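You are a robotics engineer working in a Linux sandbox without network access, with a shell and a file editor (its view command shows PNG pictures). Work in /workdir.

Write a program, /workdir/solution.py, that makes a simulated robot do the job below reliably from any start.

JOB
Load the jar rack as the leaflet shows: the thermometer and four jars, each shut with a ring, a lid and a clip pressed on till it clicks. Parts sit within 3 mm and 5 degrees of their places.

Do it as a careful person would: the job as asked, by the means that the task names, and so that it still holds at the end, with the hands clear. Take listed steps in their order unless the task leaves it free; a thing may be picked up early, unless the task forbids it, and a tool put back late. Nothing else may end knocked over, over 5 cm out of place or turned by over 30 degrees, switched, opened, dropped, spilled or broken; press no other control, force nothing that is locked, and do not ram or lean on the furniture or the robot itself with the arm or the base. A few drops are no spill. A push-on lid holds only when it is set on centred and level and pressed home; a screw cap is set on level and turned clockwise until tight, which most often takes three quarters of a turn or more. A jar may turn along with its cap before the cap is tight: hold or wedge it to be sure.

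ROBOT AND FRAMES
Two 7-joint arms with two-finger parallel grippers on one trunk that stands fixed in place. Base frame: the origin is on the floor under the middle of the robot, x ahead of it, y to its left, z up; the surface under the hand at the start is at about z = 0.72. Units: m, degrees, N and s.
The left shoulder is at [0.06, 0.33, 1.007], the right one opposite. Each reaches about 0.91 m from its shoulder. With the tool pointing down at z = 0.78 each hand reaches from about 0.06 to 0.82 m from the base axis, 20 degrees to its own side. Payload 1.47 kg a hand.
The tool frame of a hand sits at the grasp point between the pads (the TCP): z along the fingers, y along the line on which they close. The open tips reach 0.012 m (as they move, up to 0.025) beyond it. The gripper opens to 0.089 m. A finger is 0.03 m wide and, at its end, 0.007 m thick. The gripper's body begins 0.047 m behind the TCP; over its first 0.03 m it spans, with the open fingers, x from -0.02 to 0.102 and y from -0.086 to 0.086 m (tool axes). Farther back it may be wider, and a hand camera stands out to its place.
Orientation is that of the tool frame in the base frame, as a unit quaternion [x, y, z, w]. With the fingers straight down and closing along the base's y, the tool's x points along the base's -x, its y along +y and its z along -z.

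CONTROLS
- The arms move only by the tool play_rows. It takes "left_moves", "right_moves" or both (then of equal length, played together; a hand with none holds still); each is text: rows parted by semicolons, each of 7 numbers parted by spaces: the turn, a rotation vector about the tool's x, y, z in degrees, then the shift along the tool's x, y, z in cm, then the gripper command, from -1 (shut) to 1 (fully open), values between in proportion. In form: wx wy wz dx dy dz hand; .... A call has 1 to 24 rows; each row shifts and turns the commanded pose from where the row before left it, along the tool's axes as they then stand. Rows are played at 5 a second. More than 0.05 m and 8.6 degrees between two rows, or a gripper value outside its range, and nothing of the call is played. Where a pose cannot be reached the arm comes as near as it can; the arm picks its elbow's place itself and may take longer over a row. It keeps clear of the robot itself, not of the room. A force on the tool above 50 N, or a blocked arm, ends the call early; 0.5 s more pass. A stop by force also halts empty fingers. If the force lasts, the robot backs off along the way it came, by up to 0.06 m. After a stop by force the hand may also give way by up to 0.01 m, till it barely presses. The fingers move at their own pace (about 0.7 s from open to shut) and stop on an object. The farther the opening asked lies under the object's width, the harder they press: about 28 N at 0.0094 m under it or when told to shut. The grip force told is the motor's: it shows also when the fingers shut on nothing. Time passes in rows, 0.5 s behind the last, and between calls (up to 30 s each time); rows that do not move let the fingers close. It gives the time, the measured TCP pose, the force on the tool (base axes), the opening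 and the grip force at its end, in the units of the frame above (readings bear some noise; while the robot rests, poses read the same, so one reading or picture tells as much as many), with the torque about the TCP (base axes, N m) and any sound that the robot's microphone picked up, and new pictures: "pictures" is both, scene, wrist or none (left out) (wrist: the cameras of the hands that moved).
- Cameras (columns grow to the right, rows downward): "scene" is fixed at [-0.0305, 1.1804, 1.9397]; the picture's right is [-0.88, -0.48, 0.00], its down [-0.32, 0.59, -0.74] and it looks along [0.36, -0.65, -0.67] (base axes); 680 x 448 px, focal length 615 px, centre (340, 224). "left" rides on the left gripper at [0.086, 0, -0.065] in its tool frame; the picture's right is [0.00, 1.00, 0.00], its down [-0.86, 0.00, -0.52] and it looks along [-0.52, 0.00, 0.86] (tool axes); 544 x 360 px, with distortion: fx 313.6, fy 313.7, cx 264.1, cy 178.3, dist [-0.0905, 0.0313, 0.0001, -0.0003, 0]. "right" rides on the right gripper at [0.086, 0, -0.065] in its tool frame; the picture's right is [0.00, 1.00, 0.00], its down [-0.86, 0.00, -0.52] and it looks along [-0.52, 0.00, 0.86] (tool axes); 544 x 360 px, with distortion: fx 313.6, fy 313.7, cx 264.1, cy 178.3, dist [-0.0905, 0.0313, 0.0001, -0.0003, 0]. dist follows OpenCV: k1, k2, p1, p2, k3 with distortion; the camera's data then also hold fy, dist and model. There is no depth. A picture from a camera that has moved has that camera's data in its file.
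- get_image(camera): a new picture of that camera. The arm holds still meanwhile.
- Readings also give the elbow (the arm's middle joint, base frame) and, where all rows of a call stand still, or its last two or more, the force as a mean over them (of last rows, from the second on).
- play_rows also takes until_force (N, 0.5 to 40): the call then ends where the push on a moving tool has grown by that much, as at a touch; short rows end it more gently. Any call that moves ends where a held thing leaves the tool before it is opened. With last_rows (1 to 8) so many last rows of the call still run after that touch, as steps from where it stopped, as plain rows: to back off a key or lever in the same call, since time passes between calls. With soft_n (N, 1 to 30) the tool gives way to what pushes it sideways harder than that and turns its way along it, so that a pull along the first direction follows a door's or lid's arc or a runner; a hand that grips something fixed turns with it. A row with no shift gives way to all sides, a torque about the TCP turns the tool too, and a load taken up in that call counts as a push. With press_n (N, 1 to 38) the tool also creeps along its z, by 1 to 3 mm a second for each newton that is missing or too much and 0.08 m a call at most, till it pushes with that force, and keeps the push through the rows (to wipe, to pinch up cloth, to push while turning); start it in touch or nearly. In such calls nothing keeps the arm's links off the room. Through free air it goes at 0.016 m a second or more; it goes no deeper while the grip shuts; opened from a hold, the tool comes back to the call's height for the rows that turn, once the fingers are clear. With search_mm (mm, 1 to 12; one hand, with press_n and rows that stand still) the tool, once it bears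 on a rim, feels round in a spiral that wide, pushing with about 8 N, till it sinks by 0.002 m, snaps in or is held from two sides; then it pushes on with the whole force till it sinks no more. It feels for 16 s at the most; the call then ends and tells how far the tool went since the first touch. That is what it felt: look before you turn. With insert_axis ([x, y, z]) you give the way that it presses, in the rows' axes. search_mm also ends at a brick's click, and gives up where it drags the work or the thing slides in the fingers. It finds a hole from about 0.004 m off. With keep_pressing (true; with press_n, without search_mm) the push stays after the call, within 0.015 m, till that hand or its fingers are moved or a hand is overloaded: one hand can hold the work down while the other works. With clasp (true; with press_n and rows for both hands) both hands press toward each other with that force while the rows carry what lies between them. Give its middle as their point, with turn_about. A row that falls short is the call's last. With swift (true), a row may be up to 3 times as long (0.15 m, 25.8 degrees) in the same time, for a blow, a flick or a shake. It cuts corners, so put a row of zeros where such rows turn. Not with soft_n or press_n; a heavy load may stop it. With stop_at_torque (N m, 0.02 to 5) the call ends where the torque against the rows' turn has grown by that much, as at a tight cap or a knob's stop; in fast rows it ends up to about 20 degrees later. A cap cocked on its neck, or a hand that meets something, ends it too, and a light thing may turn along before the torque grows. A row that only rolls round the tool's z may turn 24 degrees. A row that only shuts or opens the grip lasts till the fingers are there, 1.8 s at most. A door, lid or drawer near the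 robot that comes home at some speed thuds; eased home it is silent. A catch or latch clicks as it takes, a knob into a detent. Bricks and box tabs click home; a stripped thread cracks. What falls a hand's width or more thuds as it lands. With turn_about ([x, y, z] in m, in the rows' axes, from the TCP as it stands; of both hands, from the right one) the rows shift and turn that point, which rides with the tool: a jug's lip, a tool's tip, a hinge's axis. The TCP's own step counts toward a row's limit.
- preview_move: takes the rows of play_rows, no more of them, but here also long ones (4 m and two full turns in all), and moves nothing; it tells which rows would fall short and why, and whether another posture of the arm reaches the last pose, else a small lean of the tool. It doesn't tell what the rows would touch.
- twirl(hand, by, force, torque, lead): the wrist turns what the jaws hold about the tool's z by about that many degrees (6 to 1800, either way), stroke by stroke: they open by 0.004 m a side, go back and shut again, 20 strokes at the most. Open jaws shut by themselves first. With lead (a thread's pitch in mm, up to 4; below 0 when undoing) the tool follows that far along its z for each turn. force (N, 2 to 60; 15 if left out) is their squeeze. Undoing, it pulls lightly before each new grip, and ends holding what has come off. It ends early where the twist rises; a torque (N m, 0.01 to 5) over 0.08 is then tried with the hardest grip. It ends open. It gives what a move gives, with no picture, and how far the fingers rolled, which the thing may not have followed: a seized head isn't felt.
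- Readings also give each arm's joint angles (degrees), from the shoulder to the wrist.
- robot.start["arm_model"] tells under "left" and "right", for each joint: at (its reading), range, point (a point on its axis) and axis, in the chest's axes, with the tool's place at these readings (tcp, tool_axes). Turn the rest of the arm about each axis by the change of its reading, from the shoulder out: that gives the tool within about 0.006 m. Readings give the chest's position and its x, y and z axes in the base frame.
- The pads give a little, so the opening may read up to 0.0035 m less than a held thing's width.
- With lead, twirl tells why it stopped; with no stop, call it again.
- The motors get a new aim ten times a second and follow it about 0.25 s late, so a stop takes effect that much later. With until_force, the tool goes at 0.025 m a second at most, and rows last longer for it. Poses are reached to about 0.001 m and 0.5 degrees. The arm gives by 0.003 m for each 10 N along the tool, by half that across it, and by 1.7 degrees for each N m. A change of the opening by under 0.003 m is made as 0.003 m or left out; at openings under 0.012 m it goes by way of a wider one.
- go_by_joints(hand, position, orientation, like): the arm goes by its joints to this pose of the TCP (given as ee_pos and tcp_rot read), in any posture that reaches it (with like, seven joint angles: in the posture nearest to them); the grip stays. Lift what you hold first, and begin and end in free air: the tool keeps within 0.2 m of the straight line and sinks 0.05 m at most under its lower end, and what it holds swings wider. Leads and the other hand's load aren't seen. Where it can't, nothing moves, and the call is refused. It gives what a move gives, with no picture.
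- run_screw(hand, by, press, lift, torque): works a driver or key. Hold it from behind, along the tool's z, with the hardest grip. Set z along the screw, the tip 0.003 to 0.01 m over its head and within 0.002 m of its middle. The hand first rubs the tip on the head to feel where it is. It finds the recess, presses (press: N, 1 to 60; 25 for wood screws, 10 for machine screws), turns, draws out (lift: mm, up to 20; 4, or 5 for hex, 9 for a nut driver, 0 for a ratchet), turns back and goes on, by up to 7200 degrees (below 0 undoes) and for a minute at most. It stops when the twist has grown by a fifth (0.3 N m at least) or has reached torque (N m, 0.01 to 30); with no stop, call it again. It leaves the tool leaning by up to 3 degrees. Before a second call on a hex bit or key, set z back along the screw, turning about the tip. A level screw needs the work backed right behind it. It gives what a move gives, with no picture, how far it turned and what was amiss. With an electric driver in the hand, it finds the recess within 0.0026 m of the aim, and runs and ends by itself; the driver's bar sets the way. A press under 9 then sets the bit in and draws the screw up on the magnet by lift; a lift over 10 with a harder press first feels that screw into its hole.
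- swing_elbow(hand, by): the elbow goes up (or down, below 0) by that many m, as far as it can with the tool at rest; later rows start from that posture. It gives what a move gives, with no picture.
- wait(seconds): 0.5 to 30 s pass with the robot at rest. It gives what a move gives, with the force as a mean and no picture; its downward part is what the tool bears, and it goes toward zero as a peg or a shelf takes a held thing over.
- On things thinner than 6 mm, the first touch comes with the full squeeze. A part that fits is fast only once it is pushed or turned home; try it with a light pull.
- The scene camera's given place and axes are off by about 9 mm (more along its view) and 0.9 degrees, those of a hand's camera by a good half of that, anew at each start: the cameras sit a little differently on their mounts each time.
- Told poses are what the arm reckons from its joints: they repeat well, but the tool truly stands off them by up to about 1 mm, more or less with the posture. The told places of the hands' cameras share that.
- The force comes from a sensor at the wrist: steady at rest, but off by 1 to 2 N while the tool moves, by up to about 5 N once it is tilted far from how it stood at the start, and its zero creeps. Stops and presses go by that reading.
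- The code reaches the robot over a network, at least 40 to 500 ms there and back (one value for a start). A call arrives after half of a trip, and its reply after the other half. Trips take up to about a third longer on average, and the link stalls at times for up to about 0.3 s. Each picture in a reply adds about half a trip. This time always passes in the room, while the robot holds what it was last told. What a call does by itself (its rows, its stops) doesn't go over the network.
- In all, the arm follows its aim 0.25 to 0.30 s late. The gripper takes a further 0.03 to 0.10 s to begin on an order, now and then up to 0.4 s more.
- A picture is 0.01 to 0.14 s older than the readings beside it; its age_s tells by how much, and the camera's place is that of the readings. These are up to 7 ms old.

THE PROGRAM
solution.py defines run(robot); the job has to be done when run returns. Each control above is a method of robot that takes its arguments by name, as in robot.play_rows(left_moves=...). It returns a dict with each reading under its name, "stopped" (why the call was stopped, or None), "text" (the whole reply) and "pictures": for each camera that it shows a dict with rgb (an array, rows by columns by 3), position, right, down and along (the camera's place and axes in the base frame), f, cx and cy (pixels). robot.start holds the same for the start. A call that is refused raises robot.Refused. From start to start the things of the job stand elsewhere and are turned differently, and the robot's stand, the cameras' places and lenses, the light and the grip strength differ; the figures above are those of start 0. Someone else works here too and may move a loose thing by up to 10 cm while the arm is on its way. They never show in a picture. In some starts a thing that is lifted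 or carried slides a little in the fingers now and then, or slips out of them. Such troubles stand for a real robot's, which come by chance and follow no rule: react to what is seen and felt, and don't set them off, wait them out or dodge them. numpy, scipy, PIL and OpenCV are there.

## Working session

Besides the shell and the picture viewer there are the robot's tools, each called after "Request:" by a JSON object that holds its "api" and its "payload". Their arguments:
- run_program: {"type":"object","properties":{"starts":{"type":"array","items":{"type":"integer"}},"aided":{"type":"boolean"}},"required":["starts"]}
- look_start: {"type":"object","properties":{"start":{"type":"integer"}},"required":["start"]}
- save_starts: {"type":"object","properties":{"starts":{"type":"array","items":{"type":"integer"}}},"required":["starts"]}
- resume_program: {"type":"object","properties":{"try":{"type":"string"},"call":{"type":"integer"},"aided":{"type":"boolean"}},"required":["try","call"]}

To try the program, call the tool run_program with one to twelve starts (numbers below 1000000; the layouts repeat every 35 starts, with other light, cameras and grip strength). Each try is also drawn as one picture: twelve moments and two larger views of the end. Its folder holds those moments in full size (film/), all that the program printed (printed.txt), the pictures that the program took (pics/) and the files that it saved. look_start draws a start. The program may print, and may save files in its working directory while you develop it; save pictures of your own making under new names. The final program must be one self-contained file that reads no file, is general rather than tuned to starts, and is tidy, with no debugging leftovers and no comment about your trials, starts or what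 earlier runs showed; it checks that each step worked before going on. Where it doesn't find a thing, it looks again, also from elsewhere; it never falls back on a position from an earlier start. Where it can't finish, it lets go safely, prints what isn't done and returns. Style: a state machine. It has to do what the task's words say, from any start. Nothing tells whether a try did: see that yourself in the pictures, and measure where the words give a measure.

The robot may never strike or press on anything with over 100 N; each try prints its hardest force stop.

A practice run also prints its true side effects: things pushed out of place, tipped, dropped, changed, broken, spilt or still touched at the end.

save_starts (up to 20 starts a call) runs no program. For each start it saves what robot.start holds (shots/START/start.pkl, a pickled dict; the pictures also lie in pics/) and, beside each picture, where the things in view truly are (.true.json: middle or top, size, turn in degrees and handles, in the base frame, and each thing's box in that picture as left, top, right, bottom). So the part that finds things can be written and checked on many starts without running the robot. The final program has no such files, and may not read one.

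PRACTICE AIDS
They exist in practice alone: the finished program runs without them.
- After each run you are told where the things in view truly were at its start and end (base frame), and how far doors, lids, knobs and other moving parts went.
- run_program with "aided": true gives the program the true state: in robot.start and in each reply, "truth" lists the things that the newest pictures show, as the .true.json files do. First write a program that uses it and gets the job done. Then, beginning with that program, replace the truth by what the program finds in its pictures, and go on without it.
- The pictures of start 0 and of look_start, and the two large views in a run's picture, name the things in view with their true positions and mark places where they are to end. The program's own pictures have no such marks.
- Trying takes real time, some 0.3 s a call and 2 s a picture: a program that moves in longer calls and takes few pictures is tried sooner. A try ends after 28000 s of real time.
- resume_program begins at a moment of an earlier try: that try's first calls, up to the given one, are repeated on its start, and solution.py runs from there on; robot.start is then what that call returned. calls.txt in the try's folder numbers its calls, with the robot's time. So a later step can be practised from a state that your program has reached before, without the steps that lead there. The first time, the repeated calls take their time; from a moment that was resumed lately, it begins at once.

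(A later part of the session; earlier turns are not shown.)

Request:
{"api": "run_program", "payload": {"starts": [46,42,72,73,75,76,79,80,52,65,69,66], "aided": true}}

```text
start 46: the program ran to its end; ended at 1013 s after 477 calls; force stops 0; side effects: none; picture: runs/031_start46/film.png
truly, at the start (base frame, m): jar rack middle [0.603, 0.127, 0.751], turned -88.0 degrees; cherry jar middle [0.667, 0.497, 0.769], turned -48.0 degrees; rubber sealing ring middle [0.587, 0.475, 0.74], turned -90.0 degrees; glass jar lid middle [0.627, -0.072, 0.737], turned -90.0 degrees; cherry jar middle [0.672, 0.38, 0.769], turned -90.0 degrees; rubber sealing ring middle [0.587, 0.412, 0.74], turned -90.0 degrees; glass jar lid middle [0.538, -0.2, 0.736], turned -9.0 degrees; cherry jar middle [0.87, 0.465, 0.745], turned 112.0 degrees; rubber sealing ring middle [0.587, 0.349, 0.74], turned -90.0 degrees; glass jar lid middle [0.717, -0.072, 0.737], turned -90.0 degrees; cherry jar middle [0.801, 0.371, 0.769], turned -110.0 degrees; rubber sealing ring middle [0.587, 0.286, 0.74], turned -90.0 degrees; glass jar lid middle [0.717, -0.157, 0.737], turned -90.0 degrees; preserving thermometer middle [0.742, 0.29, 0.798], turned -90.0 degrees; spring clip middle [0.548, -0.119, 0.735], turned -170.0 degrees; spring clip middle [0.785, -0.136, 0.735], turned -90.0 degrees
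truly, at the end (base frame, m): jar rack middle [0.603, 0.127, 0.751], turned -88.0 degrees; cherry jar middle [0.562, 0.083, 0.769], turned 149.0 degrees; rubber sealing ring middle [0.647, 0.171, 0.8], turned 85.0 degrees; glass jar lid middle [0.562, 0.083, 0.81], turned 141.0 degrees; rubber sealing ring middle [0.562, 0.083, 0.8], turned 139.0 degrees; glass jar lid middle [0.649, 0.086, 0.81], turned -79.0 degrees; cherry jar middle [0.646, 0.171, 0.769], turned 83.0 degrees; rubber sealing ring middle [0.559, 0.171, 0.8], turned 97.0 degrees; glass jar lid middle [0.646, 0.171, 0.81], turned 173.0 degrees; cherry jar middle [0.559, 0.17, 0.769], turned 24.0 degrees; glass jar lid middle [0.558, 0.171, 0.81], turned -58.0 degrees; preserving thermometer middle [0.603, 0.128, 0.798], turned -107.0 degrees; spring clip middle [0.646, 0.171, 0.81], turned 92.0 degrees; spring clip middle [0.559, 0.17, 0.81], turned 92.0 degrees; spring clip middle [0.562, 0.083, 0.81], turned 92.0 degrees; spring clip middle [0.649, 0.085, 0.81], turned 91.0 degrees
Trouble: the lid is not where it was.
The rack is loaded.

start 42: the program ran to its end; ended at 834 s after 409 calls; force stops 0; side effects: none; picture: runs/031_start42/film.png
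truly, at the start (base frame, m): jar rack middle [0.748, -0.057, 0.751], turned -87.0 degrees; cherry jar middle [0.682, -0.451, 0.769], turned 44.0 degrees; rubber sealing ring middle [0.763, -0.425, 0.74], turned 90.0 degrees; glass jar lid middle [0.723, 0.122, 0.737], turned 90.0 degrees; cherry jar middle [0.683, -0.288, 0.769], turned -45.0 degrees; rubber sealing ring middle [0.763, -0.362, 0.74], turned 90.0 degrees; glass jar lid middle [0.723, 0.207, 0.737], turned 90.0 degrees; cherry jar middle [0.593, -0.415, 0.769], turned 90.0 degrees; rubber sealing ring middle [0.763, -0.299, 0.74], turned 90.0 degrees; glass jar lid middle [0.633, 0.122, 0.737], turned 90.0 degrees; cherry jar middle [0.554, -0.332, 0.769], turned 113.0 degrees; rubber sealing ring middle [0.763, -0.236, 0.74], turned 90.0 degrees; glass jar lid middle [0.542, 0.269, 0.736], turned 3.0 degrees; preserving thermometer middle [0.608, -0.24, 0.798], turned 90.0 degrees; spring clip middle [0.819, 0.28, 0.732], turned -90.0 degrees; spring clip middle [0.653, 0.202, 0.735], turned 77.0 degrees
truly, at the end (base frame, m): jar rack middle [0.748, -0.057, 0.751], turned -87.0 degrees; cherry jar middle [0.708, -0.102, 0.769], turned 77.0 degrees; rubber sealing ring middle [0.794, -0.097, 0.8], turned 134.0 degrees; glass jar lid middle [0.704, -0.017, 0.81], turned 75.0 degrees; cherry jar middle [0.795, -0.097, 0.769], turned -30.0 degrees; rubber sealing ring middle [0.707, -0.103, 0.8], turned 113.0 degrees; glass jar lid middle [0.794, -0.097, 0.81], turned -16.0 degrees; cherry jar middle [0.789, -0.012, 0.769], turned -116.0 degrees; rubber sealing ring middle [0.704, -0.018, 0.8], turned 61.0 degrees; glass jar lid middle [0.789, -0.012, 0.81], turned -28.0 degrees; cherry jar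 middle [0.704, -0.017, 0.769], turned 145.0 degrees; rubber sealing ring middle [0.789, -0.012, 0.8], turned 169.0 degrees; glass jar lid middle [0.707, -0.102, 0.81], turned 110.0 degrees; preserving thermometer middle [0.748, -0.057, 0.798], turned 92.0 degrees; spring clip middle [0.789, -0.012, 0.81], turned 93.0 degrees; spring clip middle [0.708, -0.102, 0.81], turned 93.0 degrees
The rack is loaded.

start 72: the program ran to its end; ended at 1179 s after 464 calls; force stops 0; side effects: none; picture: runs/031_start72/film.png
truly, at the start (base frame, m): jar rack middle [0.645, -0.053, 0.751], turned 95.0 degrees; cherry jar middle [0.622, 0.315, 0.769], turned -90.0 degrees; rubber sealing ring middle [0.537, 0.325, 0.74], turned -90.0 degrees; glass jar lid middle [0.546, -0.216, 0.737], turned 169.0 degrees; cherry jar middle [0.627, 0.147, 0.769], turned 95.0 degrees; rubber sealing ring middle [0.537, 0.262, 0.74], turned -90.0 degrees; glass jar lid middle [0.503, -0.3, 0.737], turned -88.0 degrees; cherry jar middle [0.703, 0.346, 0.769], turned 131.0 degrees; rubber sealing ring middle [0.537, 0.199, 0.74], turned -90.0 degrees; glass jar lid middle [0.711, -0.214, 0.737], turned 78.0 degrees; cherry jar middle [0.707, 0.23, 0.769], turned -90.0 degrees; rubber sealing ring middle [0.537, 0.136, 0.74], turned -90.0 degrees; glass jar lid middle [0.751, -0.432, 0.735], turned 172.0 degrees; preserving thermometer middle [0.692, 0.14, 0.798], turned -90.0 degrees; spring clip middle [0.486, -0.401, 0.733], turned -122.0 degrees; spring clip middle [0.658, -0.461, 0.73], turned -10.0 degrees
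truly, at the end (base frame, m): jar rack middle [0.645, -0.053, 0.751], turned 95.0 degrees; cherry jar middle [0.607, -0.099, 0.769], turned -130.0 degrees; rubber sealing ring middle [0.607, -0.099, 0.8], turned 126.0 degrees; glass jar lid middle [0.684, -0.005, 0.81], turned -168.0 degrees; cherry jar middle [0.693, -0.092, 0.769], turned 74.0 degrees; rubber sealing ring middle [0.598, -0.013, 0.8], turned 85.0 degrees; glass jar lid middle [0.607, -0.099, 0.81], turned -41.0 degrees; cherry jar middle [0.684, -0.005, 0.769], turned 107.0 degrees; glass jar lid middle [0.693, -0.092, 0.81], turned -68.0 degrees; cherry jar middle [0.598, -0.013, 0.769], turned 83.0 degrees; rubber sealing ring middle [0.683, -0.005, 0.8], turned -111.0 degrees; glass jar lid middle [0.599, -0.013, 0.81], turned -19.0 degrees; preserving thermometer middle [0.645, -0.053, 0.798], turned -113.0 degrees; spring clip middle [0.607, -0.099, 0.81], turned 96.0 degrees; spring clip middle [0.598, -0.013, 0.81], turned 96.0 degrees; spring clip middle [0.693, -0.092, 0.81], turned -85.0 degrees
Trouble: the clip does not lie as it should.
The rack is loaded.

start 73: the program ran to its end; ended at 919 s after 439 calls; force stops 0; side effects: none; picture: runs/031_start73/film.png
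truly, at the start (base frame, m): jar rack middle [0.699, 0.001, 0.751], turned -89.0 degrees; cherry jar middle [0.672, 0.365, 0.769], turned -90.0 degrees; rubber sealing ring middle [0.587, 0.375, 0.74], turned -90.0 degrees; glass jar lid middle [0.606, -0.16, 0.737], turned 134.0 degrees; cherry jar middle [0.672, 0.28, 0.769], turned -90.0 degrees; rubber sealing ring middle [0.587, 0.312, 0.74], turned -90.0 degrees; glass jar lid middle [0.609, -0.274, 0.737], turned -27.0 degrees; cherry jar middle [0.757, 0.365, 0.769], turned -90.0 degrees; rubber sealing ring middle [0.587, 0.249, 0.74], turned -90.0 degrees; glass jar lid middle [0.768, -0.166, 0.737], turned 100.0 degrees; cherry jar middle [0.757, 0.28, 0.769], turned -90.0 degrees; rubber sealing ring middle [0.587, 0.186, 0.74], turned -90.0 degrees; glass jar lid middle [0.808, -0.372, 0.735], turned 129.0 degrees; preserving thermometer middle [0.742, 0.19, 0.798], turned -90.0 degrees; spring clip middle [0.515, -0.354, 0.726], turned 65.0 degrees; spring clip middle [0.705, -0.226, 0.735], turned -92.0 degrees
truly, at the end (base frame, m): jar rack middle [0.699, 0.001, 0.751], turned -89.0 degrees; cherry jar middle [0.655, 0.045, 0.769], turned -149.0 degrees; rubber sealing ring middle [0.657, -0.043, 0.8], turned -138.0 degrees; glass jar lid middle [0.742, 0.045, 0.81], turned 150.0 degrees; cherry jar middle [0.743, -0.042, 0.769], turned 135.0 degrees; rubber sealing ring middle [0.655, 0.045, 0.8], turned -116.0 degrees; glass jar lid middle [0.656, 0.045, 0.81], turned -131.0 degrees; cherry jar middle [0.742, 0.045, 0.769], turned -122.0 degrees; glass jar lid middle [0.744, -0.041, 0.81], turned 101.0 degrees; cherry jar middle [0.657, -0.043, 0.769], turned -104.0 degrees; glass jar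 lid middle [0.657, -0.043, 0.81], turned 70.0 degrees; preserving thermometer middle [0.698, 0.001, 0.798], turned -105.0 degrees; spring clip middle [0.655, 0.045, 0.81], turned 90.0 degrees; spring clip middle [0.743, -0.042, 0.81], turned 91.0 degrees; spring clip middle [0.657, -0.043, 0.81], turned 90.0 degrees; spring clip middle [0.742, 0.045, 0.81], turned -90.0 degrees
The rack is loaded.

start 75: the program ran to its end; ended at 1170 s after 519 calls; force stops 0; side effects: none; picture: runs/031_start75/film.png
truly, at the start (base frame, m): jar rack middle [0.684, 0.005, 0.751], turned -81.0 degrees; cherry jar middle [0.683, 0.357, 0.769], turned -91.0 degrees; rubber sealing ring middle [0.598, 0.369, 0.74], turned -91.0 degrees; glass jar lid middle [0.669, -0.161, 0.737], turned -99.0 degrees; cherry jar middle [0.681, 0.238, 0.769], turned 122.0 degrees; rubber sealing ring middle [0.597, 0.306, 0.74], turned -91.0 degrees; glass jar lid middle [0.595, -0.268, 0.737], turned -94.0 degrees; cherry jar middle [0.768, 0.355, 0.769], turned -91.0 degrees; rubber sealing ring middle [0.595, 0.243, 0.74], turned -91.0 degrees; glass jar lid middle [0.756, -0.172, 0.737], turned 34.0 degrees; cherry jar middle [0.766, 0.27, 0.769], turned -91.0 degrees; rubber sealing ring middle [0.593, 0.18, 0.74], turned -91.0 degrees; glass jar lid middle [0.81, -0.296, 0.735], turned 79.0 degrees; preserving thermometer middle [0.749, 0.18, 0.798], turned -91.0 degrees; spring clip middle [0.523, -0.335, 0.731], turned -174.0 degrees; spring clip middle [0.591, -0.426, 0.726], turned 8.0 degrees
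truly, at the end (base frame, m): jar rack middle [0.684, 0.005, 0.751], turned -81.0 degrees; cherry jar middle [0.721, 0.054, 0.769], turned -119.0 degrees; rubber sealing ring middle [0.648, -0.044, 0.8], turned 105.0 degrees; glass jar lid middle [0.635, 0.041, 0.81], turned 155.0 degrees; cherry jar middle [0.635, 0.041, 0.769], turned -15.0 degrees; rubber sealing ring middle [0.721, 0.055, 0.8], turned 126.0 degrees; glass jar lid middle [0.721, 0.055, 0.81], turned 162.0 degrees; cherry jar middle [0.648, -0.044, 0.769], turned -140.0 degrees; rubber sealing ring middle [0.635, 0.041, 0.8], turned -115.0 degrees; glass jar lid middle [0.734, -0.032, 0.81], turned 40.0 degrees; cherry jar middle [0.734, -0.031, 0.769], turned -108.0 degrees; glass jar lid middle [0.648, -0.044, 0.81], turned 12.0 degrees; preserving thermometer middle [0.683, 0.005, 0.798], turned -93.0 degrees; spring clip middle [0.648, -0.044, 0.81], turned 99.0 degrees; spring clip middle [0.635, 0.041, 0.81], turned 100.0 degrees; spring clip middle [0.721, 0.054, 0.81], turned 98.0 degrees
Trouble: the jar is not where it was.
Trouble: the jar is not where it was.
Trouble: the jar is not where it was.
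Trouble: the ring is not where it was.
Trouble: the ring is not where it was.
Trouble: the ring is not where it was.
Trouble: the ring is not where it was.
The rack is loaded.

start 76: the program ran to its end; ended at 1053 s after 512 calls; force stops 0; side effects: none; picture: runs/031_start76/film.png
truly, at the start (base frame, m): jar rack middle [0.629, 0.068, 0.751], turned -84.0 degrees; cherry jar middle [0.607, 0.45, 0.769], turned -171.0 degrees; rubber sealing ring middle [0.537, 0.425, 0.74], turned -90.0 degrees; glass jar lid middle [0.577, -0.122, 0.737], turned -90.0 degrees; cherry jar middle [0.682, 0.324, 0.769], turned 110.0 degrees; rubber sealing ring middle [0.537, 0.362, 0.74], turned -90.0 degrees; glass jar lid middle [0.562, -0.205, 0.737], turned -84.0 degrees; cherry jar middle [0.707, 0.415, 0.769], turned -90.0 degrees; rubber sealing ring middle [0.537, 0.299, 0.74], turned -90.0 degrees; glass jar lid middle [0.705, -0.12, 0.737], turned -107.0 degrees; cherry jar middle [0.62, 0.247, 0.769], turned 179.0 degrees; rubber sealing ring middle [0.537, 0.236, 0.74], turned -90.0 degrees; glass jar lid middle [0.73, -0.204, 0.737], turned -126.0 degrees; preserving thermometer middle [0.692, 0.24, 0.798], turned -90.0 degrees; spring clip middle [0.463, -0.235, 0.731], turned -1.0 degrees; spring clip middle [0.598, -0.295, 0.753], turned -90.0 degrees
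truly, at the end (base frame, m): jar rack middle [0.629, 0.068, 0.751], turned -84.0 degrees; cherry jar middle [0.591, 0.021, 0.769], turned 160.0 degrees; rubber sealing ring middle [0.677, 0.029, 0.8], turned 78.0 degrees; glass jar lid middle [0.676, 0.029, 0.81], turned -47.0 degrees; cherry jar middle [0.583, 0.106, 0.769], turned 144.0 degrees; rubber sealing ring middle [0.591, 0.022, 0.8], turned -112.0 degrees; glass jar lid middle [0.591, 0.021, 0.81], turned 170.0 degrees; cherry jar middle [0.676, 0.029, 0.769], turned -119.0 degrees; rubber sealing ring middle [0.669, 0.115, 0.8], turned -116.0 degrees; glass jar lid middle [0.583, 0.107, 0.81], turned -90.0 degrees; cherry jar middle [0.668, 0.115, 0.769], turned -174.0 degrees; rubber sealing ring middle [0.584, 0.106, 0.8], turned -125.0 degrees; glass jar lid middle [0.668, 0.115, 0.81], turned -106.0 degrees; preserving thermometer middle [0.629, 0.068, 0.798], turned 66.0 degrees; spring clip middle [0.668, 0.115, 0.81], turned 96.0 degrees; spring clip middle [0.676, 0.029, 0.81], turned -84.0 degrees
Trouble: the jar slipped out of the fingers.
Trouble: the lid slipped out of the fingers.
Trouble: the clip does not lie as it should.
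Trouble: the clip did not click.
The rack is loaded.

start 79: the program ran to its end; ended at 1250 s after 536 calls; force stops 0; side effects: none; picture: runs/031_start79/film.png
truly, at the start (base frame, m): jar rack middle [0.581, 0.067, 0.751], turned -179.0 degrees; cherry jar middle [0.657, 0.412, 0.769], turned 45.0 degrees; rubber sealing ring middle [0.545, 0.429, 0.74], turned -90.0 degrees; glass jar lid middle [0.577, -0.122, 0.737], turned -90.0 degrees; cherry jar middle [0.631, 0.334, 0.769], turned -90.0 degrees; rubber sealing ring middle [0.546, 0.366, 0.74], turned -90.0 degrees; glass jar lid middle [0.541, -0.2, 0.737], turned -135.0 degrees; cherry jar middle [0.757, 0.411, 0.769], turned -23.0 degrees; rubber sealing ring middle [0.546, 0.303, 0.74], turned -90.0 degrees; glass jar lid middle [0.667, -0.122, 0.737], turned -90.0 degrees; cherry jar middle [0.731, 0.305, 0.769], turned 30.0 degrees; rubber sealing ring middle [0.546, 0.24, 0.74], turned -90.0 degrees; glass jar lid middle [0.667, -0.207, 0.737], turned -90.0 degrees; preserving thermometer middle [0.701, 0.244, 0.798], turned -90.0 degrees; spring clip middle [0.457, -0.313, 0.726], turned 118.0 degrees; spring clip middle [0.749, -0.237, 0.735], turned -60.0 degrees
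truly, at the end (base frame, m): jar rack middle [0.581, 0.067, 0.751], turned -179.0 degrees; cherry jar middle [0.623, 0.11, 0.769], turned -24.0 degrees; glass jar lid middle [0.623, 0.109, 0.81], turned -44.0 degrees; cherry jar middle [0.539, 0.022, 0.769], turned -179.0 degrees; rubber sealing ring middle [0.626, 0.024, 0.8], turned -175.0 degrees; glass jar lid middle [0.539, 0.109, 0.81], turned 159.0 degrees; cherry jar middle [0.539, 0.109, 0.769], turned -63.0 degrees; rubber sealing ring middle [0.539, 0.109, 0.8], turned -163.0 degrees; glass jar lid middle [0.626, 0.023, 0.81], turned -117.0 degrees; cherry jar middle [0.626, 0.024, 0.769], turned 27.0 degrees; rubber sealing ring middle [0.539, 0.022, 0.8], turned -172.0 degrees; glass jar lid middle [0.539, 0.021, 0.81], turned -147.0 degrees; preserving thermometer middle [0.581, 0.067, 0.798], turned -163.0 degrees; spring clip middle [0.626, 0.024, 0.81], turned 91.0 degrees; spring clip middle [0.623, 0.11, 0.81], turned 91.0 degrees; spring clip middle [0.539, 0.022, 0.81], turned 89.0 degrees
Trouble: the clip did not click.
Trouble: the clip is not where it was.
The rack is loaded.

start 80: the program ran to its end; ended at 1016 s after 376 calls; force stops 0; side effects: none; picture: runs/031_start80/film.png
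truly, at the start (base frame, m): jar rack middle [0.679, 0.111, 0.751], turned -95.0 degrees; cherry jar middle [0.672, 0.465, 0.769], turned -90.0 degrees; rubber sealing ring middle [0.587, 0.475, 0.74], turned -90.0 degrees; glass jar lid middle [0.63, -0.072, 0.737], turned -90.0 degrees; cherry jar middle [0.672, 0.38, 0.769], turned -90.0 degrees; rubber sealing ring middle [0.587, 0.412, 0.74], turned -90.0 degrees; glass jar lid middle [0.541, -0.121, 0.736], turned -117.0 degrees; cherry jar middle [0.757, 0.465, 0.769], turned -90.0 degrees; rubber sealing ring middle [0.587, 0.349, 0.74], turned -90.0 degrees; glass jar lid middle [0.72, -0.072, 0.737], turned -90.0 degrees; cherry jar middle [0.757, 0.38, 0.769], turned -90.0 degrees; rubber sealing ring middle [0.587, 0.286, 0.74], turned -90.0 degrees; glass jar lid middle [0.654, -0.184, 0.737], turned 156.0 degrees; preserving thermometer middle [0.742, 0.29, 0.798], turned -90.0 degrees; spring clip middle [0.55, -0.206, 0.735], turned -162.0 degrees; spring clip middle [0.81, -0.16, 0.734], turned 168.0 degrees
truly, at the end (base frame, m): jar rack middle [0.653, 0.046, 0.751], turned -97.0 degrees; cherry jar middle [0.69, -0.001, 0.769], turned -145.0 degrees; rubber sealing ring middle [0.689, 0.414, 0.74], turned -107.0 degrees; glass jar lid middle [0.622, -0.092, 0.737], turned -87.0 degrees; cherry jar middle [0.615, 0.094, 0.769], turned 169.0 degrees; rubber sealing ring middle [0.69, -0.001, 0.8], turned -2.0 degrees; glass jar lid middle [0.53, -0.147, 0.735], turned -118.0 degrees; cherry jar middle [0.606, 0.008, 0.769], turned 5.0 degrees; rubber sealing ring middle [0.645, 0.29, 0.741], turned -105.0 degrees; glass jar lid middle [0.711, -0.089, 0.737], turned -88.0 degrees; cherry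 jar middle [0.701, 0.084, 0.769], turned -128.0 degrees; rubber sealing ring middle [0.627, 0.23, 0.741], turned -108.0 degrees; glass jar lid middle [0.65, -0.203, 0.737], turned 159.0 degrees; preserving thermometer middle [0.783, 0.196, 0.798], turned -107.0 degrees; spring clip middle [0.546, -0.232, 0.735], turned -161.0 degrees; spring clip middle [0.811, -0.173, 0.733], turned -178.0 degrees
Trouble: the jar slipped out of the fingers.
Trouble: the jar is not where it was.
Trouble: the rack is not where it was.
Trouble: the ring is not where it was.
Trouble: the ring is not where it was.
Trouble: no light grip on the ring.
Trouble: the ring is not where it was.
Trouble: the ring slipped out of the fingers.
Trouble: the ring slipped out of the fingers.
Not done: ring, lid, clip, thermometer.

start 52: the program ran to its end; ended at 1146 s after 497 calls; force stops 0; side effects: none; picture: runs/031_start52/film.png
truly, at the start (base frame, m): jar rack middle [0.661, 0.127, 0.751], turned -93.0 degrees; cherry jar middle [0.672, 0.465, 0.769], turned -90.0 degrees; rubber sealing ring middle [0.587, 0.475, 0.74], turned -90.0 degrees; glass jar lid middle [0.627, -0.072, 0.737], turned -90.0 degrees; cherry jar middle [0.72, 0.374, 0.769], turned 82.0 degrees; rubber sealing ring middle [0.587, 0.412, 0.74], turned -90.0 degrees; glass jar lid middle [0.545, -0.182, 0.737], turned 104.0 degrees; cherry jar middle [0.757, 0.465, 0.769], turned -90.0 degrees; rubber sealing ring middle [0.587, 0.349, 0.74], turned -90.0 degrees; glass jar lid middle [0.717, -0.072, 0.737], turned -90.0 degrees; cherry jar middle [0.869, 0.402, 0.745], turned 113.0 degrees; rubber sealing ring middle [0.587, 0.286, 0.74], turned -90.0 degrees; glass jar lid middle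 [0.803, -0.296, 0.733], turned -11.0 degrees; preserving thermometer middle [0.742, 0.29, 0.798], turned -90.0 degrees; spring clip middle [0.6, -0.245, 0.753], turned -90.0 degrees; spring clip middle [0.647, -0.144, 0.735], turned 76.0 degrees
truly, at the end (base frame, m): jar rack middle [0.661, 0.127, 0.751], turned -93.0 degrees; cherry jar middle [0.702, 0.083, 0.769], turned -122.0 degrees; rubber sealing ring middle [0.621, 0.173, 0.8], turned 104.0 degrees; glass jar lid middle [0.621, 0.173, 0.81], turned -60.0 degrees; cherry jar middle [0.621, 0.173, 0.769], turned 169.0 degrees; rubber sealing ring middle [0.617, 0.085, 0.8], turned -152.0 degrees; glass jar lid middle [0.702, 0.084, 0.81], turned 140.0 degrees; cherry jar middle [0.617, 0.085, 0.769], turned -123.0 degrees; glass jar lid middle [0.616, 0.085, 0.81], turned -74.0 degrees; cherry jar middle [0.707, 0.167, 0.769], turned -75.0 degrees; rubber sealing ring middle [0.707, 0.166, 0.8], turned -150.0 degrees; glass jar lid middle [0.707, 0.167, 0.81], turned 59.0 degrees; preserving thermometer middle [0.661, 0.126, 0.798], turned -108.0 degrees; spring clip middle [0.707, 0.167, 0.81], turned -94.0 degrees; spring clip middle [0.621, 0.173, 0.81], turned 88.0 degrees; spring clip middle [0.702, 0.083, 0.81], turned -93.0 degrees
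Trouble: the fingers did not close on the clip.
The rack is loaded.

start 65: the program ran to its end; ended at 2037 s after 579 calls; force stops 0; side effects: none; picture: runs/031_start65/film.png
truly, at the start (base frame, m): jar rack middle [0.671, -0.073, 0.751], turned 94.0 degrees; cherry jar middle [0.672, -0.44, 0.769], turned -172.0 degrees; rubber sealing ring middle [0.763, -0.425, 0.74], turned 90.0 degrees; glass jar lid middle [0.723, 0.122, 0.737], turned 90.0 degrees; cherry jar middle [0.688, -0.283, 0.769], turned -91.0 degrees; rubber sealing ring middle [0.763, -0.362, 0.74], turned 90.0 degrees; glass jar lid middle [0.844, 0.242, 0.728], turned -94.0 degrees; cherry jar middle [0.557, -0.425, 0.769], turned 116.0 degrees; rubber sealing ring middle [0.763, -0.299, 0.74], turned 90.0 degrees; glass jar lid middle [0.633, 0.122, 0.737], turned 90.0 degrees; cherry jar middle [0.605, -0.334, 0.769], turned 24.0 degrees; rubber sealing ring middle [0.763, -0.236, 0.74], turned 90.0 degrees; glass jar lid middle [0.538, 0.35, 0.733], turned -55.0 degrees; preserving thermometer middle [0.608, -0.24, 0.798], turned 90.0 degrees; spring clip middle [0.771, 0.204, 0.735], turned 57.0 degrees; spring clip middle [0.597, 0.245, 0.735], turned -173.0 degrees
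truly, at the end (base frame, m): jar rack middle [0.671, -0.073, 0.751], turned 94.0 degrees; cherry jar middle [0.632, -0.118, 0.769], turned 176.0 degrees; rubber sealing ring middle [0.751, -0.418, 0.74], turned 88.0 degrees; glass jar lid middle [0.723, 0.122, 0.737], turned 90.0 degrees; cherry jar middle [0.716, -0.113, 0.769], turned -80.0 degrees; rubber sealing ring middle [0.754, -0.356, 0.74], turned 88.0 degrees; glass jar lid middle [0.844, 0.242, 0.728], turned -94.0 degrees; cherry jar middle [0.581, -0.141, 0.746], turned 43.0 degrees; rubber sealing ring middle [0.757, -0.293, 0.74], turned 88.0 degrees; glass jar lid middle [0.633, 0.122, 0.737], turned 90.0 degrees; cherry jar middle [0.711, -0.027, 0.769], turned 43.0 degrees; rubber sealing ring middle [0.759, -0.23, 0.74], turned 88.0 degrees; glass jar lid middle [0.538, 0.35, 0.733], turned -55.0 degrees; preserving thermometer middle [0.601, -0.224, 0.798], turned 88.0 degrees; spring clip middle [0.771, 0.204, 0.735], turned 57.0 degrees; spring clip middle [0.597, 0.245, 0.735], turned -173.0 degrees
Trouble: the jar does not lie as it should.
Trouble: the jar did not go home.
Trouble: the jar did not go home.
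Trouble: the jar did not go home.
Trouble: the jar did not go home.
Not done: jar, ring, lid, clip, thermometer.

start 69: the program ran to its end; ended at 1534 s after 648 calls; force stops 0; side effects: none; picture: runs/031_start69/film.png
truly, at the start (base frame, m): jar rack middle [0.601, 0.163, 0.751], turned 12.0 degrees; cherry jar middle [0.626, 0.516, 0.769], turned -90.0 degrees; rubber sealing ring middle [0.541, 0.525, 0.74], turned -90.0 degrees; glass jar lid middle [0.577, -0.022, 0.737], turned -90.0 degrees; cherry jar middle [0.627, 0.431, 0.769], turned -90.0 degrees; rubber sealing ring middle [0.541, 0.462, 0.74], turned -90.0 degrees; glass jar lid middle [0.456, -0.216, 0.728], turned 104.0 degrees; cherry jar middle [0.749, 0.504, 0.769], turned 92.0 degrees; rubber sealing ring middle [0.542, 0.399, 0.74], turned -90.0 degrees; glass jar lid middle [0.667, -0.022, 0.737], turned -90.0 degrees; cherry jar middle [0.712, 0.431, 0.769], turned -90.0 degrees; rubber sealing ring middle [0.542, 0.336, 0.74], turned -90.0 degrees; glass jar lid middle [0.667, -0.107, 0.737], turned -90.0 degrees; preserving thermometer middle [0.697, 0.341, 0.798], turned -90.0 degrees; spring clip middle [0.502, -0.119, 0.735], turned -48.0 degrees; spring clip middle [0.598, -0.195, 0.753], turned -90.0 degrees
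truly, at the end (base frame, m): jar rack middle [0.601, 0.163, 0.751], turned 12.0 degrees; cherry jar middle [0.634, 0.214, 0.769], turned -60.0 degrees; rubber sealing ring middle [0.653, 0.131, 0.8], turned 167.0 degrees; glass jar lid middle [0.57, 0.113, 0.81], turned 173.0 degrees; cherry jar middle [0.551, 0.195, 0.769], turned 132.0 degrees; rubber sealing ring middle [0.634, 0.214, 0.8], turned -15.0 degrees; glass jar lid middle [0.552, 0.195, 0.81], turned -31.0 degrees; cherry jar middle [0.653, 0.131, 0.769], turned 59.0 degrees; rubber sealing ring middle [0.569, 0.112, 0.8], turned 171.0 degrees; glass jar lid middle [0.654, 0.131, 0.81], turned -80.0 degrees; cherry jar middle [0.569, 0.112, 0.769], turned -44.0 degrees; rubber sealing ring middle [0.552, 0.196, 0.8], turned 162.0 degrees; glass jar lid middle [0.634, 0.214, 0.81], turned -59.0 degrees; preserving thermometer middle [0.697, 0.341, 0.798], turned -90.0 degrees; spring clip middle [0.551, 0.195, 0.81], turned -78.0 degrees; spring clip middle [0.569, 0.112, 0.81], turned 102.0 degrees
Trouble: the fingers did not close on the clip.
Trouble: the fingers met something on their way down to the clip.
Trouble: the clip is not where it was.
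Trouble: the clip did not go home.
Trouble: the clip does not lie as it should.
Trouble: the clip is not where it was.
Not done: clip, thermometer.

start 66: the program ran to its end; ended at 1231 s after 543 calls; force stops 0; side effects: none; picture: runs/031_start66/film.png
truly, at the start (base frame, m): jar rack middle [0.584, 0.06, 0.751], turned -102.0 degrees; cherry jar middle [0.622, 0.415, 0.769], turned -90.0 degrees; rubber sealing ring middle [0.537, 0.425, 0.74], turned -90.0 degrees; glass jar lid middle [0.577, -0.122, 0.737], turned -90.0 degrees; cherry jar middle [0.61, 0.333, 0.769], turned 101.0 degrees; rubber sealing ring middle [0.537, 0.362, 0.74], turned -90.0 degrees; glass jar lid middle [0.547, -0.216, 0.737], turned -79.0 degrees; cherry jar middle [0.813, 0.458, 0.745], turned -88.0 degrees; rubber sealing ring middle [0.537, 0.299, 0.74], turned -90.0 degrees; glass jar lid middle [0.709, -0.12, 0.737], turned 88.0 degrees; cherry jar middle [0.717, 0.373, 0.769], turned -1.0 degrees; rubber sealing ring middle [0.537, 0.236, 0.74], turned -90.0 degrees; glass jar lid middle [0.667, -0.207, 0.737], turned -90.0 degrees; preserving thermometer middle [0.692, 0.24, 0.798], turned -90.0 degrees; spring clip middle [0.448, -0.252, 0.726], turned 47.0 degrees; spring clip middle [0.526, -0.345, 0.735], turned 166.0 degrees
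truly, at the end (base frame, m): jar rack middle [0.584, 0.061, 0.751], turned -102.0 degrees; cherry jar middle [0.635, 0.094, 0.769], turned -87.0 degrees; rubber sealing ring middle [0.55, 0.112, 0.8], turned 124.0 degrees; glass jar lid middle [0.636, 0.095, 0.81], turned -37.0 degrees; cherry jar middle [0.551, 0.112, 0.769], turned 135.0 degrees; rubber sealing ring middle [0.618, 0.011, 0.8], turned 151.0 degrees; glass jar lid middle [0.55, 0.112, 0.81], turned -39.0 degrees; cherry jar middle [0.533, 0.028, 0.769], turned -23.0 degrees; rubber sealing ring middle [0.533, 0.028, 0.8], turned 148.0 degrees; glass jar lid middle [0.617, 0.011, 0.81], turned -179.0 degrees; rubber sealing ring middle [0.636, 0.095, 0.8], turned 161.0 degrees; glass jar lid middle [0.532, 0.028, 0.81], turned -70.0 degrees; preserving thermometer middle [0.584, 0.061, 0.798], turned 168.0 degrees; spring clip middle [0.635, 0.094, 0.81], turned 78.0 degrees; spring clip middle [0.551, 0.112, 0.81], turned 78.0 degrees; spring clip middle [0.533, 0.028, 0.81], turned 78.0 degrees
Trouble: the jar does not lie as it should.
Trouble: the clip does not lie as it should.
The rack is loaded.
```

```bash
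cd /workdir; dev/lg 031_start80 30 200 | cut -c1-190 | head -170
```

```text
 #32 look left [36 34 -10 80 -3 56 -37]
 #34 look left [17 25 -13 98 38 44 -8]
 #37 look left [17 10 8 116 -8 45 -149]
SORT_OUT #37
 find_parts jar 0.79 (670.6 379.1 769.0) t0.0 ERR [-1.4 -0.9 -0.] t0 y-90.0
 find_parts jar 0.79 (755.3 379.2 769.0) t0.0 ERR [-1.7 -0.8 -0.] t0 y-90.0
 find_parts jar 0.75 (755.1 463.7 769.0) t0.0 ERR [-1.9 -1.3 -0.] t0 y-90.0
 find_parts jar 0.73 (670.5 463.7 769.0) t0.0 ERR [-1.5 -1.3 -0.] t0 y-90.0
 find_parts ring 0.78 (585.6 348.2 740.5) t0.0 ERR [-1.4 -0.8 0.5] t0 y-90.0
 find_parts ring 0.76 (585.6 410.9 740.5) t0.0 ERR [-1.4 -1.1 0.5] t0 y-90.0
 find_parts ring 0.72 (585.8 285.4 740.5) t0.0 ERR [-1.2 -0.6 0.5] t0 y-90.0
 find_parts ring 0.52 (585.9 474.7 736.0) t9.5 ERR [-1.1 -0.3 -4.] t0 y-90.0
 find_parts lid 0.53 (653.0 -183.0 737.0) t0.0 ERR [-1. 1. 0.] t0 y156.0
 find_parts lid 0.48 (718.8 -71.1 737.0) t0.0 ERR [-1.2 0.9 -0.] t0 y-90.0
 find_parts lid 0.48 (628.9 -71.1 737.0) t0.0 ERR [-1.1 0.9 -0.] t0 y-90.0
 find_parts lid 0.39 (540.6 -120.0 736.3) t20.0 ERR [-0.4 1. 0.3] t19 y-117.0
 find_parts clip 0.48 (549.7 -205.9 735.0) t90.0 y-161.6
 find_parts clip 0.43 (797.6 -281.6 735.0) t90.0 y152.4 ERR [-1.4 1.4 -0.] t90 y153.0
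 find_parts clip 0.42 (683.1 -302.3 733.1) t113.9 y0.6
 find_parts clip 0.40 (809.0 -159.8 732.6) t93.1 y167.1 ERR [-1. 0.2 -1.4] t93 y168.0
 MOVE jar 0.75 (755.1 463.7 769.0) t0.0 ERR [-1.9 -1.3 -0.] t0 y-90.0 left hold 0 10>10 seat 2 [724.1 149.9 769.] t0 held [-4.8 0. 45.]
GRASP #37
 #40 look left [6 47 -27 68 23 59 -11]
 jar 0.72 (756.8 464.3 769.0) t0.0 ERR [-0.2 -0.7 0.] t0 y-90.0
 #43 [752.8 464.4 814.8] F [0.1 0. 0.2] gap 74.1/74.00 0.10N
 left 0.0
 #44 [753.1 464.2 815.2] F [0.2 0.3 0.7] gap 53.6/44.50 22.50N
CARRY #45
 #46 [720.6 146.1 888.5] F [-0.2 -1.1 1.2] gap 44.7/44.50 0.10N !the held thing left the tool; !the held thing left the tool; the commanded pose is now the
 TROUBLE the jar slipped out of the fingers
RECOVER #46
INSPECT #49
 #51 look left [31 38 -13 79 2 51 -46]
 #53 look left [16 34 -14 91 42 44 -12]
 find_parts jar 0.80 (782.9 234.8 769.0) t0.0 ERR [-1.1 -0.2 -0.] t0 y-121.0
 find_parts jar 0.48 (807.3 125.7 748.3) t95.2 ERR [-0.7 -0.3 -1.7] t95 y54.0
 find_parts jar 0.42 (708.8 277.0 769.0) t0.0 ERR [-0.2 -1. -0.] t0 y-121.0
INSPECT #53
 #55 look left [8 44 -14 77 42 50 -15]
 #57 look left [20 46 -15 71 8 51 -61]
 find_parts jar 0.76 (783.2 235.1 769.0) t0.0 ERR [-0.8 0.1 -0.] t0 y-121.0
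 refit jar 0.77 (783.2 235.1 769.0) t0.0 ERR [-0.8 0.1 -0.] t0 y-121.0
 MOVE jar 0.79 (670.6 379.1 769.0) t0.0 left hold 0 10>10 seat 2 [724.1 149.9 769.] t0 held [-4.8 0. 45.]
GRASP #57
 #59 look left [22 28 -31 100 20 47 -15]
 jar 0.05 (668.1 369.1 769.0) t0.0
 TROUBLE the jar is not where it was
RECOVER #59
INSPECT #59
 #61 look left [12 42 -22 72 16 69 -41]
 #63 look left [12 19 -28 116 49 33 -11]
 find_parts jar 0.57 (709.2 277.8 769.0) t0.0 ERR [0.2 -0.2 -0.] t0 y-121.0
 find_parts jar 0.54 (754.9 357.1 769.0) t0.0 ERR [-0.1 0.1 -0.] t0 y-126.0
INSPECT #63
 #65 look left [14 40 -22 79 31 61 -10]
 #67 look left [21 29 -16 98 7 41 -64]
 find_parts jar 0.57 (709.0 277.4 769.0) t0.0 ERR [0. -0.6 -0.] t0 y-121.0
 refit jar 0.57 (709.0 277.4 769.0) t0.0 ERR [0. -0.6 -0.] t0 y-121.0
 MOVE jar 0.57 (709.0 277.4 769.0) t0.0 ERR [0. -0.6 -0.] t0 y-121.0 left hold 0 10>10 seat 2 [724.1 149.9 769.] t0 held [-4.8 0. 45.]
GRASP #67
 #69 look left [25 35 -27 89 20 50 -14]
 jar 0.72 (709.0 277.6 769.0) t0.0 ERR [0. -0.4 0.] t0 y-121.0
 #72 [705.4 278.5 814.4] F [0. -0.2 0.5] gap 73.6/74.00 0.10N
 left -0.4
 #73 [705.4 278.5 814.3] F [0.1 -0.4 0.4] gap 53.6/44.50 23.20N
CARRY #74
 #76 look left [30 41 -22 76 18 55 -14]
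 jar 0.33 (724.5 146.7 839.1) t0.9
 jar 0.47 (720.0 147.9 843.4) t17.8 ERR [15. -8.1 -10.6] t51 y-130.0
 load [-10.4 0.4 44.4] change [-5.6 0.4 -0.7] [0.1 -18. 0.]
 rack 0.06 (669.5 114.5 720.0) t0.0 y88.2
 TROUBLE the rack is not where it was
RECOVER #76
 #78 swing_elbow 0.03718908284219835 [707.7 267.2 883.] F [-0.1 0.2 -1.5] gap 53.6/0.00 22.40N
 #79 look left [31 46 -26 72 -11 68 100]
 #80 [706.6 265.9 882.4] F [0.1 0. -1.5] gap 53.6/44.50 22.40N
 #81 [706.6 266.5 800.5] F [-0.2 -0.2 -1.6] gap 53.6/44.50 22.70N
 left -12.2
SURVEY #84
 #86 look left [42 -49 -31 148 -50 38 41]
 #88 look left [60 20 -68 92 26 57 -12]
 #91 go_by_joints [510.7 55. 1074.8] F [-0.2 -0.1 0.5] gap 88.9/0.00 0.10N
 #93 look left [32 2 -1 106 -25 40 29]
 #96 look right [-5 -43 0 151 25 28 -21]
 #98 look right [-8 9 4 93 12 54 -6]
 #100 look right [6 -4 18 116 -10 30 16]
 rack 0.05 (670.4 121.5 720.0) t0.0 y80.9
 find_furniture rack 0.56 (652.0 46.7 720.0) t0.0 y83.0 ERR [-1. 0.7 -31.] t0 y-97.0
 jar b 0.02 (673.6 371.3 720.0) t0.0 y1.3
 find_furniture jar b 0.59 (706.1 282.6 720.0) t0.0 y-29.0
 lid b 0.23 (667.4 -166.8 720.0) t0.0 y2.7
 find_furniture lid b 0.63 (668.3 -184.2 720.0) t0.0 y2.8
 leafl 0.33 (845.1 97.1 720.0) t0.0 y-5.0
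SORT_OUT #100
 find_parts jar 0.77 (753.6 356.6 769.0) t0.0 ERR [-1.4 -0.4 -0.] t0 y-126.0
 find_parts jar 0.71 (782.1 235.4 769.0) t0.0 ERR [-1.9 0.4 -0.] t0 y-121.0
 find_parts jar 0.55 (702.1 265.5 754.8) t87.3 ERR [-0.9 0.5 -0.2] t87 y-11.0
 find_parts jar 0.47 (806.8 126.5 748.6) t95.1 ERR [-1.2 0.5 -1.4] t95 y55.0
 find_parts ring 0.73 (586.2 242.6 740.5) t0.0 ERR [-0.8 -0.4 0.5] t0 y-120.0
 find_parts ring 0.71 (617.2 297.1 740.5) t0.0 ERR [-1.8 0.1 0.5] t0 y-120.0
 find_parts ring 0.70 (649.7 351.1 740.5) t0.0 ERR [-1.3 -0.9 0.5] t0 y-121.0
 find_parts ring 0.65 (681.1 405.5 740.5) t0.0 ERR [-1.9 -0.5 0.5] t0 y-119.0
 find_parts lid 0.51 (649.2 -202.2 737.0) t0.0 ERR [-0.8 0.8 -0.] t0 y159.0
 find_parts lid 0.48 (709.9 -87.8 737.0) t0.0 ERR [-1.1 1.2 -0.] t0 y-88.0
 find_parts lid 0.46 (621.1 -91.0 737.0) t0.0 ERR [-0.9 1. -0.] t0 y-87.0
 find_parts lid 0.41 (529.6 -146.4 735.0) t17.2 ERR [-0.4 0.6 0.] t16 y-118.0
 find_parts clip 0.45 (545.5 -231.9 735.0) t90.0 y-159.7 ERR [-0.5 0.1 0.] t90 y-161.0
 find_parts clip 0.40 (809.5 -172.4 731.0) t91.0 y-178.1 ERR [-0.5 0.6 -2.] t90 y-178.0
 find_parts clip 0.40 (798.1 -297.9 735.0) t90.0 y155.9
 find_parts clip 0.31 (684.6 -320.7 731.9) t109.9 y1.5
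 find_parts clip 0.30 (685.8 261.2 752.7) t2.2 y-100.1
 find_parts clip 0.30 (689.1 279.8 741.0) t0.0 y80.5
INSPECT #100
 #103 look left [13 43 -10 73 8 63 -28]
 #105 look left [12 26 -2 108 -14 32 -80]
 find_parts jar 0.64 (702.7 265.0 754.8) t87.3 ERR [-0.3 -0. -0.2] t87 y-11.0
 refit jar 0.64 (702.7 265.0 754.8) t87.3 ERR [-0.3 -0. -0.2] t87 y-11.0
INSPECT #105
 #107 look left [13 54 2 60 6 50 -53]
 #109 look left [27 59 -25 54 23 58 72]
 find_parts jar 0.53 (807.4 125.6 748.4) t95.4 ERR [-0.6 -0.4 -1.6] t95 y55.0
 refit jar 0.52 (807.4 125.6 748.4) t95.4 ERR [-0.6 -0.4 -1.6] t95 y55.0
 MOVE jar 0.77 (753.6 356.6 769.0) t0.0 ERR [-1.4 -0.4 -0.] t0 y-126.0 left hold 0 10>10 seat 0 [689.5 -1.2 769.] t0 held [-4.8 0. 45.]
GRASP #109
 #111 look left [9 42 -16 75 14 55 -12]
 jar 0.67 (755.1 356.6 769.0) t0.0 ERR [0.1 -0.4 -0.] t0 y-126.0
 #114 [751.7 357.2 815.] F [0.2 0.1 0.6] gap 74.1/74.00 0.10N
 left 0.1
 #115 [751.8 357.2 815.1] F [0.2 0. 0.8] gap 54.1/44.50 23.10N
CARRY #116
 #118 look left [37 43 -9 73 5 55 7]
 jar 0.39 (659.6 -31.9 838.1) t0.4 ERR [7.6 -2.9 -0.9] t16 y-144.0
 jar 0.69 (652.6 -29.0 837.8) t14.7 ERR [0.6 0. -1.2] t16 y-144.0
 load [-11.6 0.2 43.7] change [-6.9 0.2 -1.3] [-0.4 -14.6 -0.1]
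 rack 0.52 (652.1 46.3 720.0) t0.0 y83.2 ERR [-0.9 0.3 -31.] t0 y-97.0
 #120 look left [44 29 -12 102 0 26 13]
 jar 0.69 (629.5 -31.9 837.9) t0.2 ERR [0.5 -0.9 -1.1] t1 y-145.0
 jar 0.69 (629.6 -31.9 837.9) t0.3 ERR [0.6 -0.9 -1.1] t1 y-145.0
 load [-11.6 0.2 43.8] change [0. 0. 0.1] [-0. 0.1 -0.]
 rack 0.51 (652.2 46.1 720.0) t0.0 y83.1 ERR [-0.8 0.1 -31.] t0 y-97.0
PUT #120
 #121 [682.7 2.3 883.5] F [-0.1 0.1 -1.4] gap 54.1/44.50 22.90N
 #122 [682.4 1.6 813.8] F [-0.2 -0.2 -0.7] gap 54.1/44.50 23.40N !touch
 left -0.9 touch
VERIFY #125
 #127 look left [35 35 -8 91 2 29 5]
 jar 0.74 (690.1 -1.5 769.0) t0.0 ERR [0.1 -0.5 0.] t0 y-145.0
 jar 0.79 (690.1 -1.5 767.8) t0.4 ERR [0.1 -0.5 -1.2] t0 y-145.0
 MOVE jar 0.71 (782.1 235.4 769.0) t0.0 ERR [-1.9 0.4 -0.] t0 y-121.0 left hold 0 20>20 seat 2 [700. 83.6 769.] t0 held [-9.4 0. 43.8]
GRASP #127
 #129 look left [11 41 -6 79 9 41 -14]
 jar 0.74 (783.3 235.0 769.0) t0.0 ERR [-0.7 0. -0.] t0 y-121.0
 #132 [776.6 237.2 813.8] F [0.1 -0.1 0.7] gap 74.1/74.00 0.00N
 left -0.0
 #133 [776.6 236.9 814.] F [-0.4 0. 0.7] gap 54.1/44.50 22.90N
CARRY #134
 #136 look left [23 31 -6 96 6 34 -7]
 jar 0.30 (698.9 113.2 835.3) t0.9 ERR [-11.1 3.2 -4.7] t21 y-126.0
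 jar 0.63 (708.7 110.1 838.0) t19.1 ERR [-1.3 0.1 -2.] t21 y-126.0
 load [-1.6 -0.2 46.7] change [7.8 -0.2 2.9] [0.3 19.4 0.1]
 rack 0.42 (652.7 46.3 720.0) t0.0 y83.2 ERR [-0.3 0.3 -31.] t0 y-97.0
 #138 look left [24 50 -5 56 4 73 -2]
 jar 0.63 (701.8 83.3 838.6) t0.5 ERR [-1.2 0.3 -1.4] t2 y-127.0
 jar 0.65 (702.3 83.2 838.9) t1.0 ERR [-0.7 0.2 -1.1] t2 y-127.0
 load [-1.2 -0.4 46.5] change [0.4 -0.2 -0.2] [0.5 0.3 0.]
 rack 0.41 (652.6 46.4 720.0) t0.0 y83.0 ERR [-0.4 0.4 -31.] t0 y-97.0
PUT #138
 #139 [701.3 84.2 885.6] F [-0.3 0.1 -1.6] gap 54.1/44.50 23.60N
 #140 [700.7 84.2 815.2] F [0.3 0. -0.9] gap 54.1/44.50 22.70N !touch
 left -0.8 touch
```

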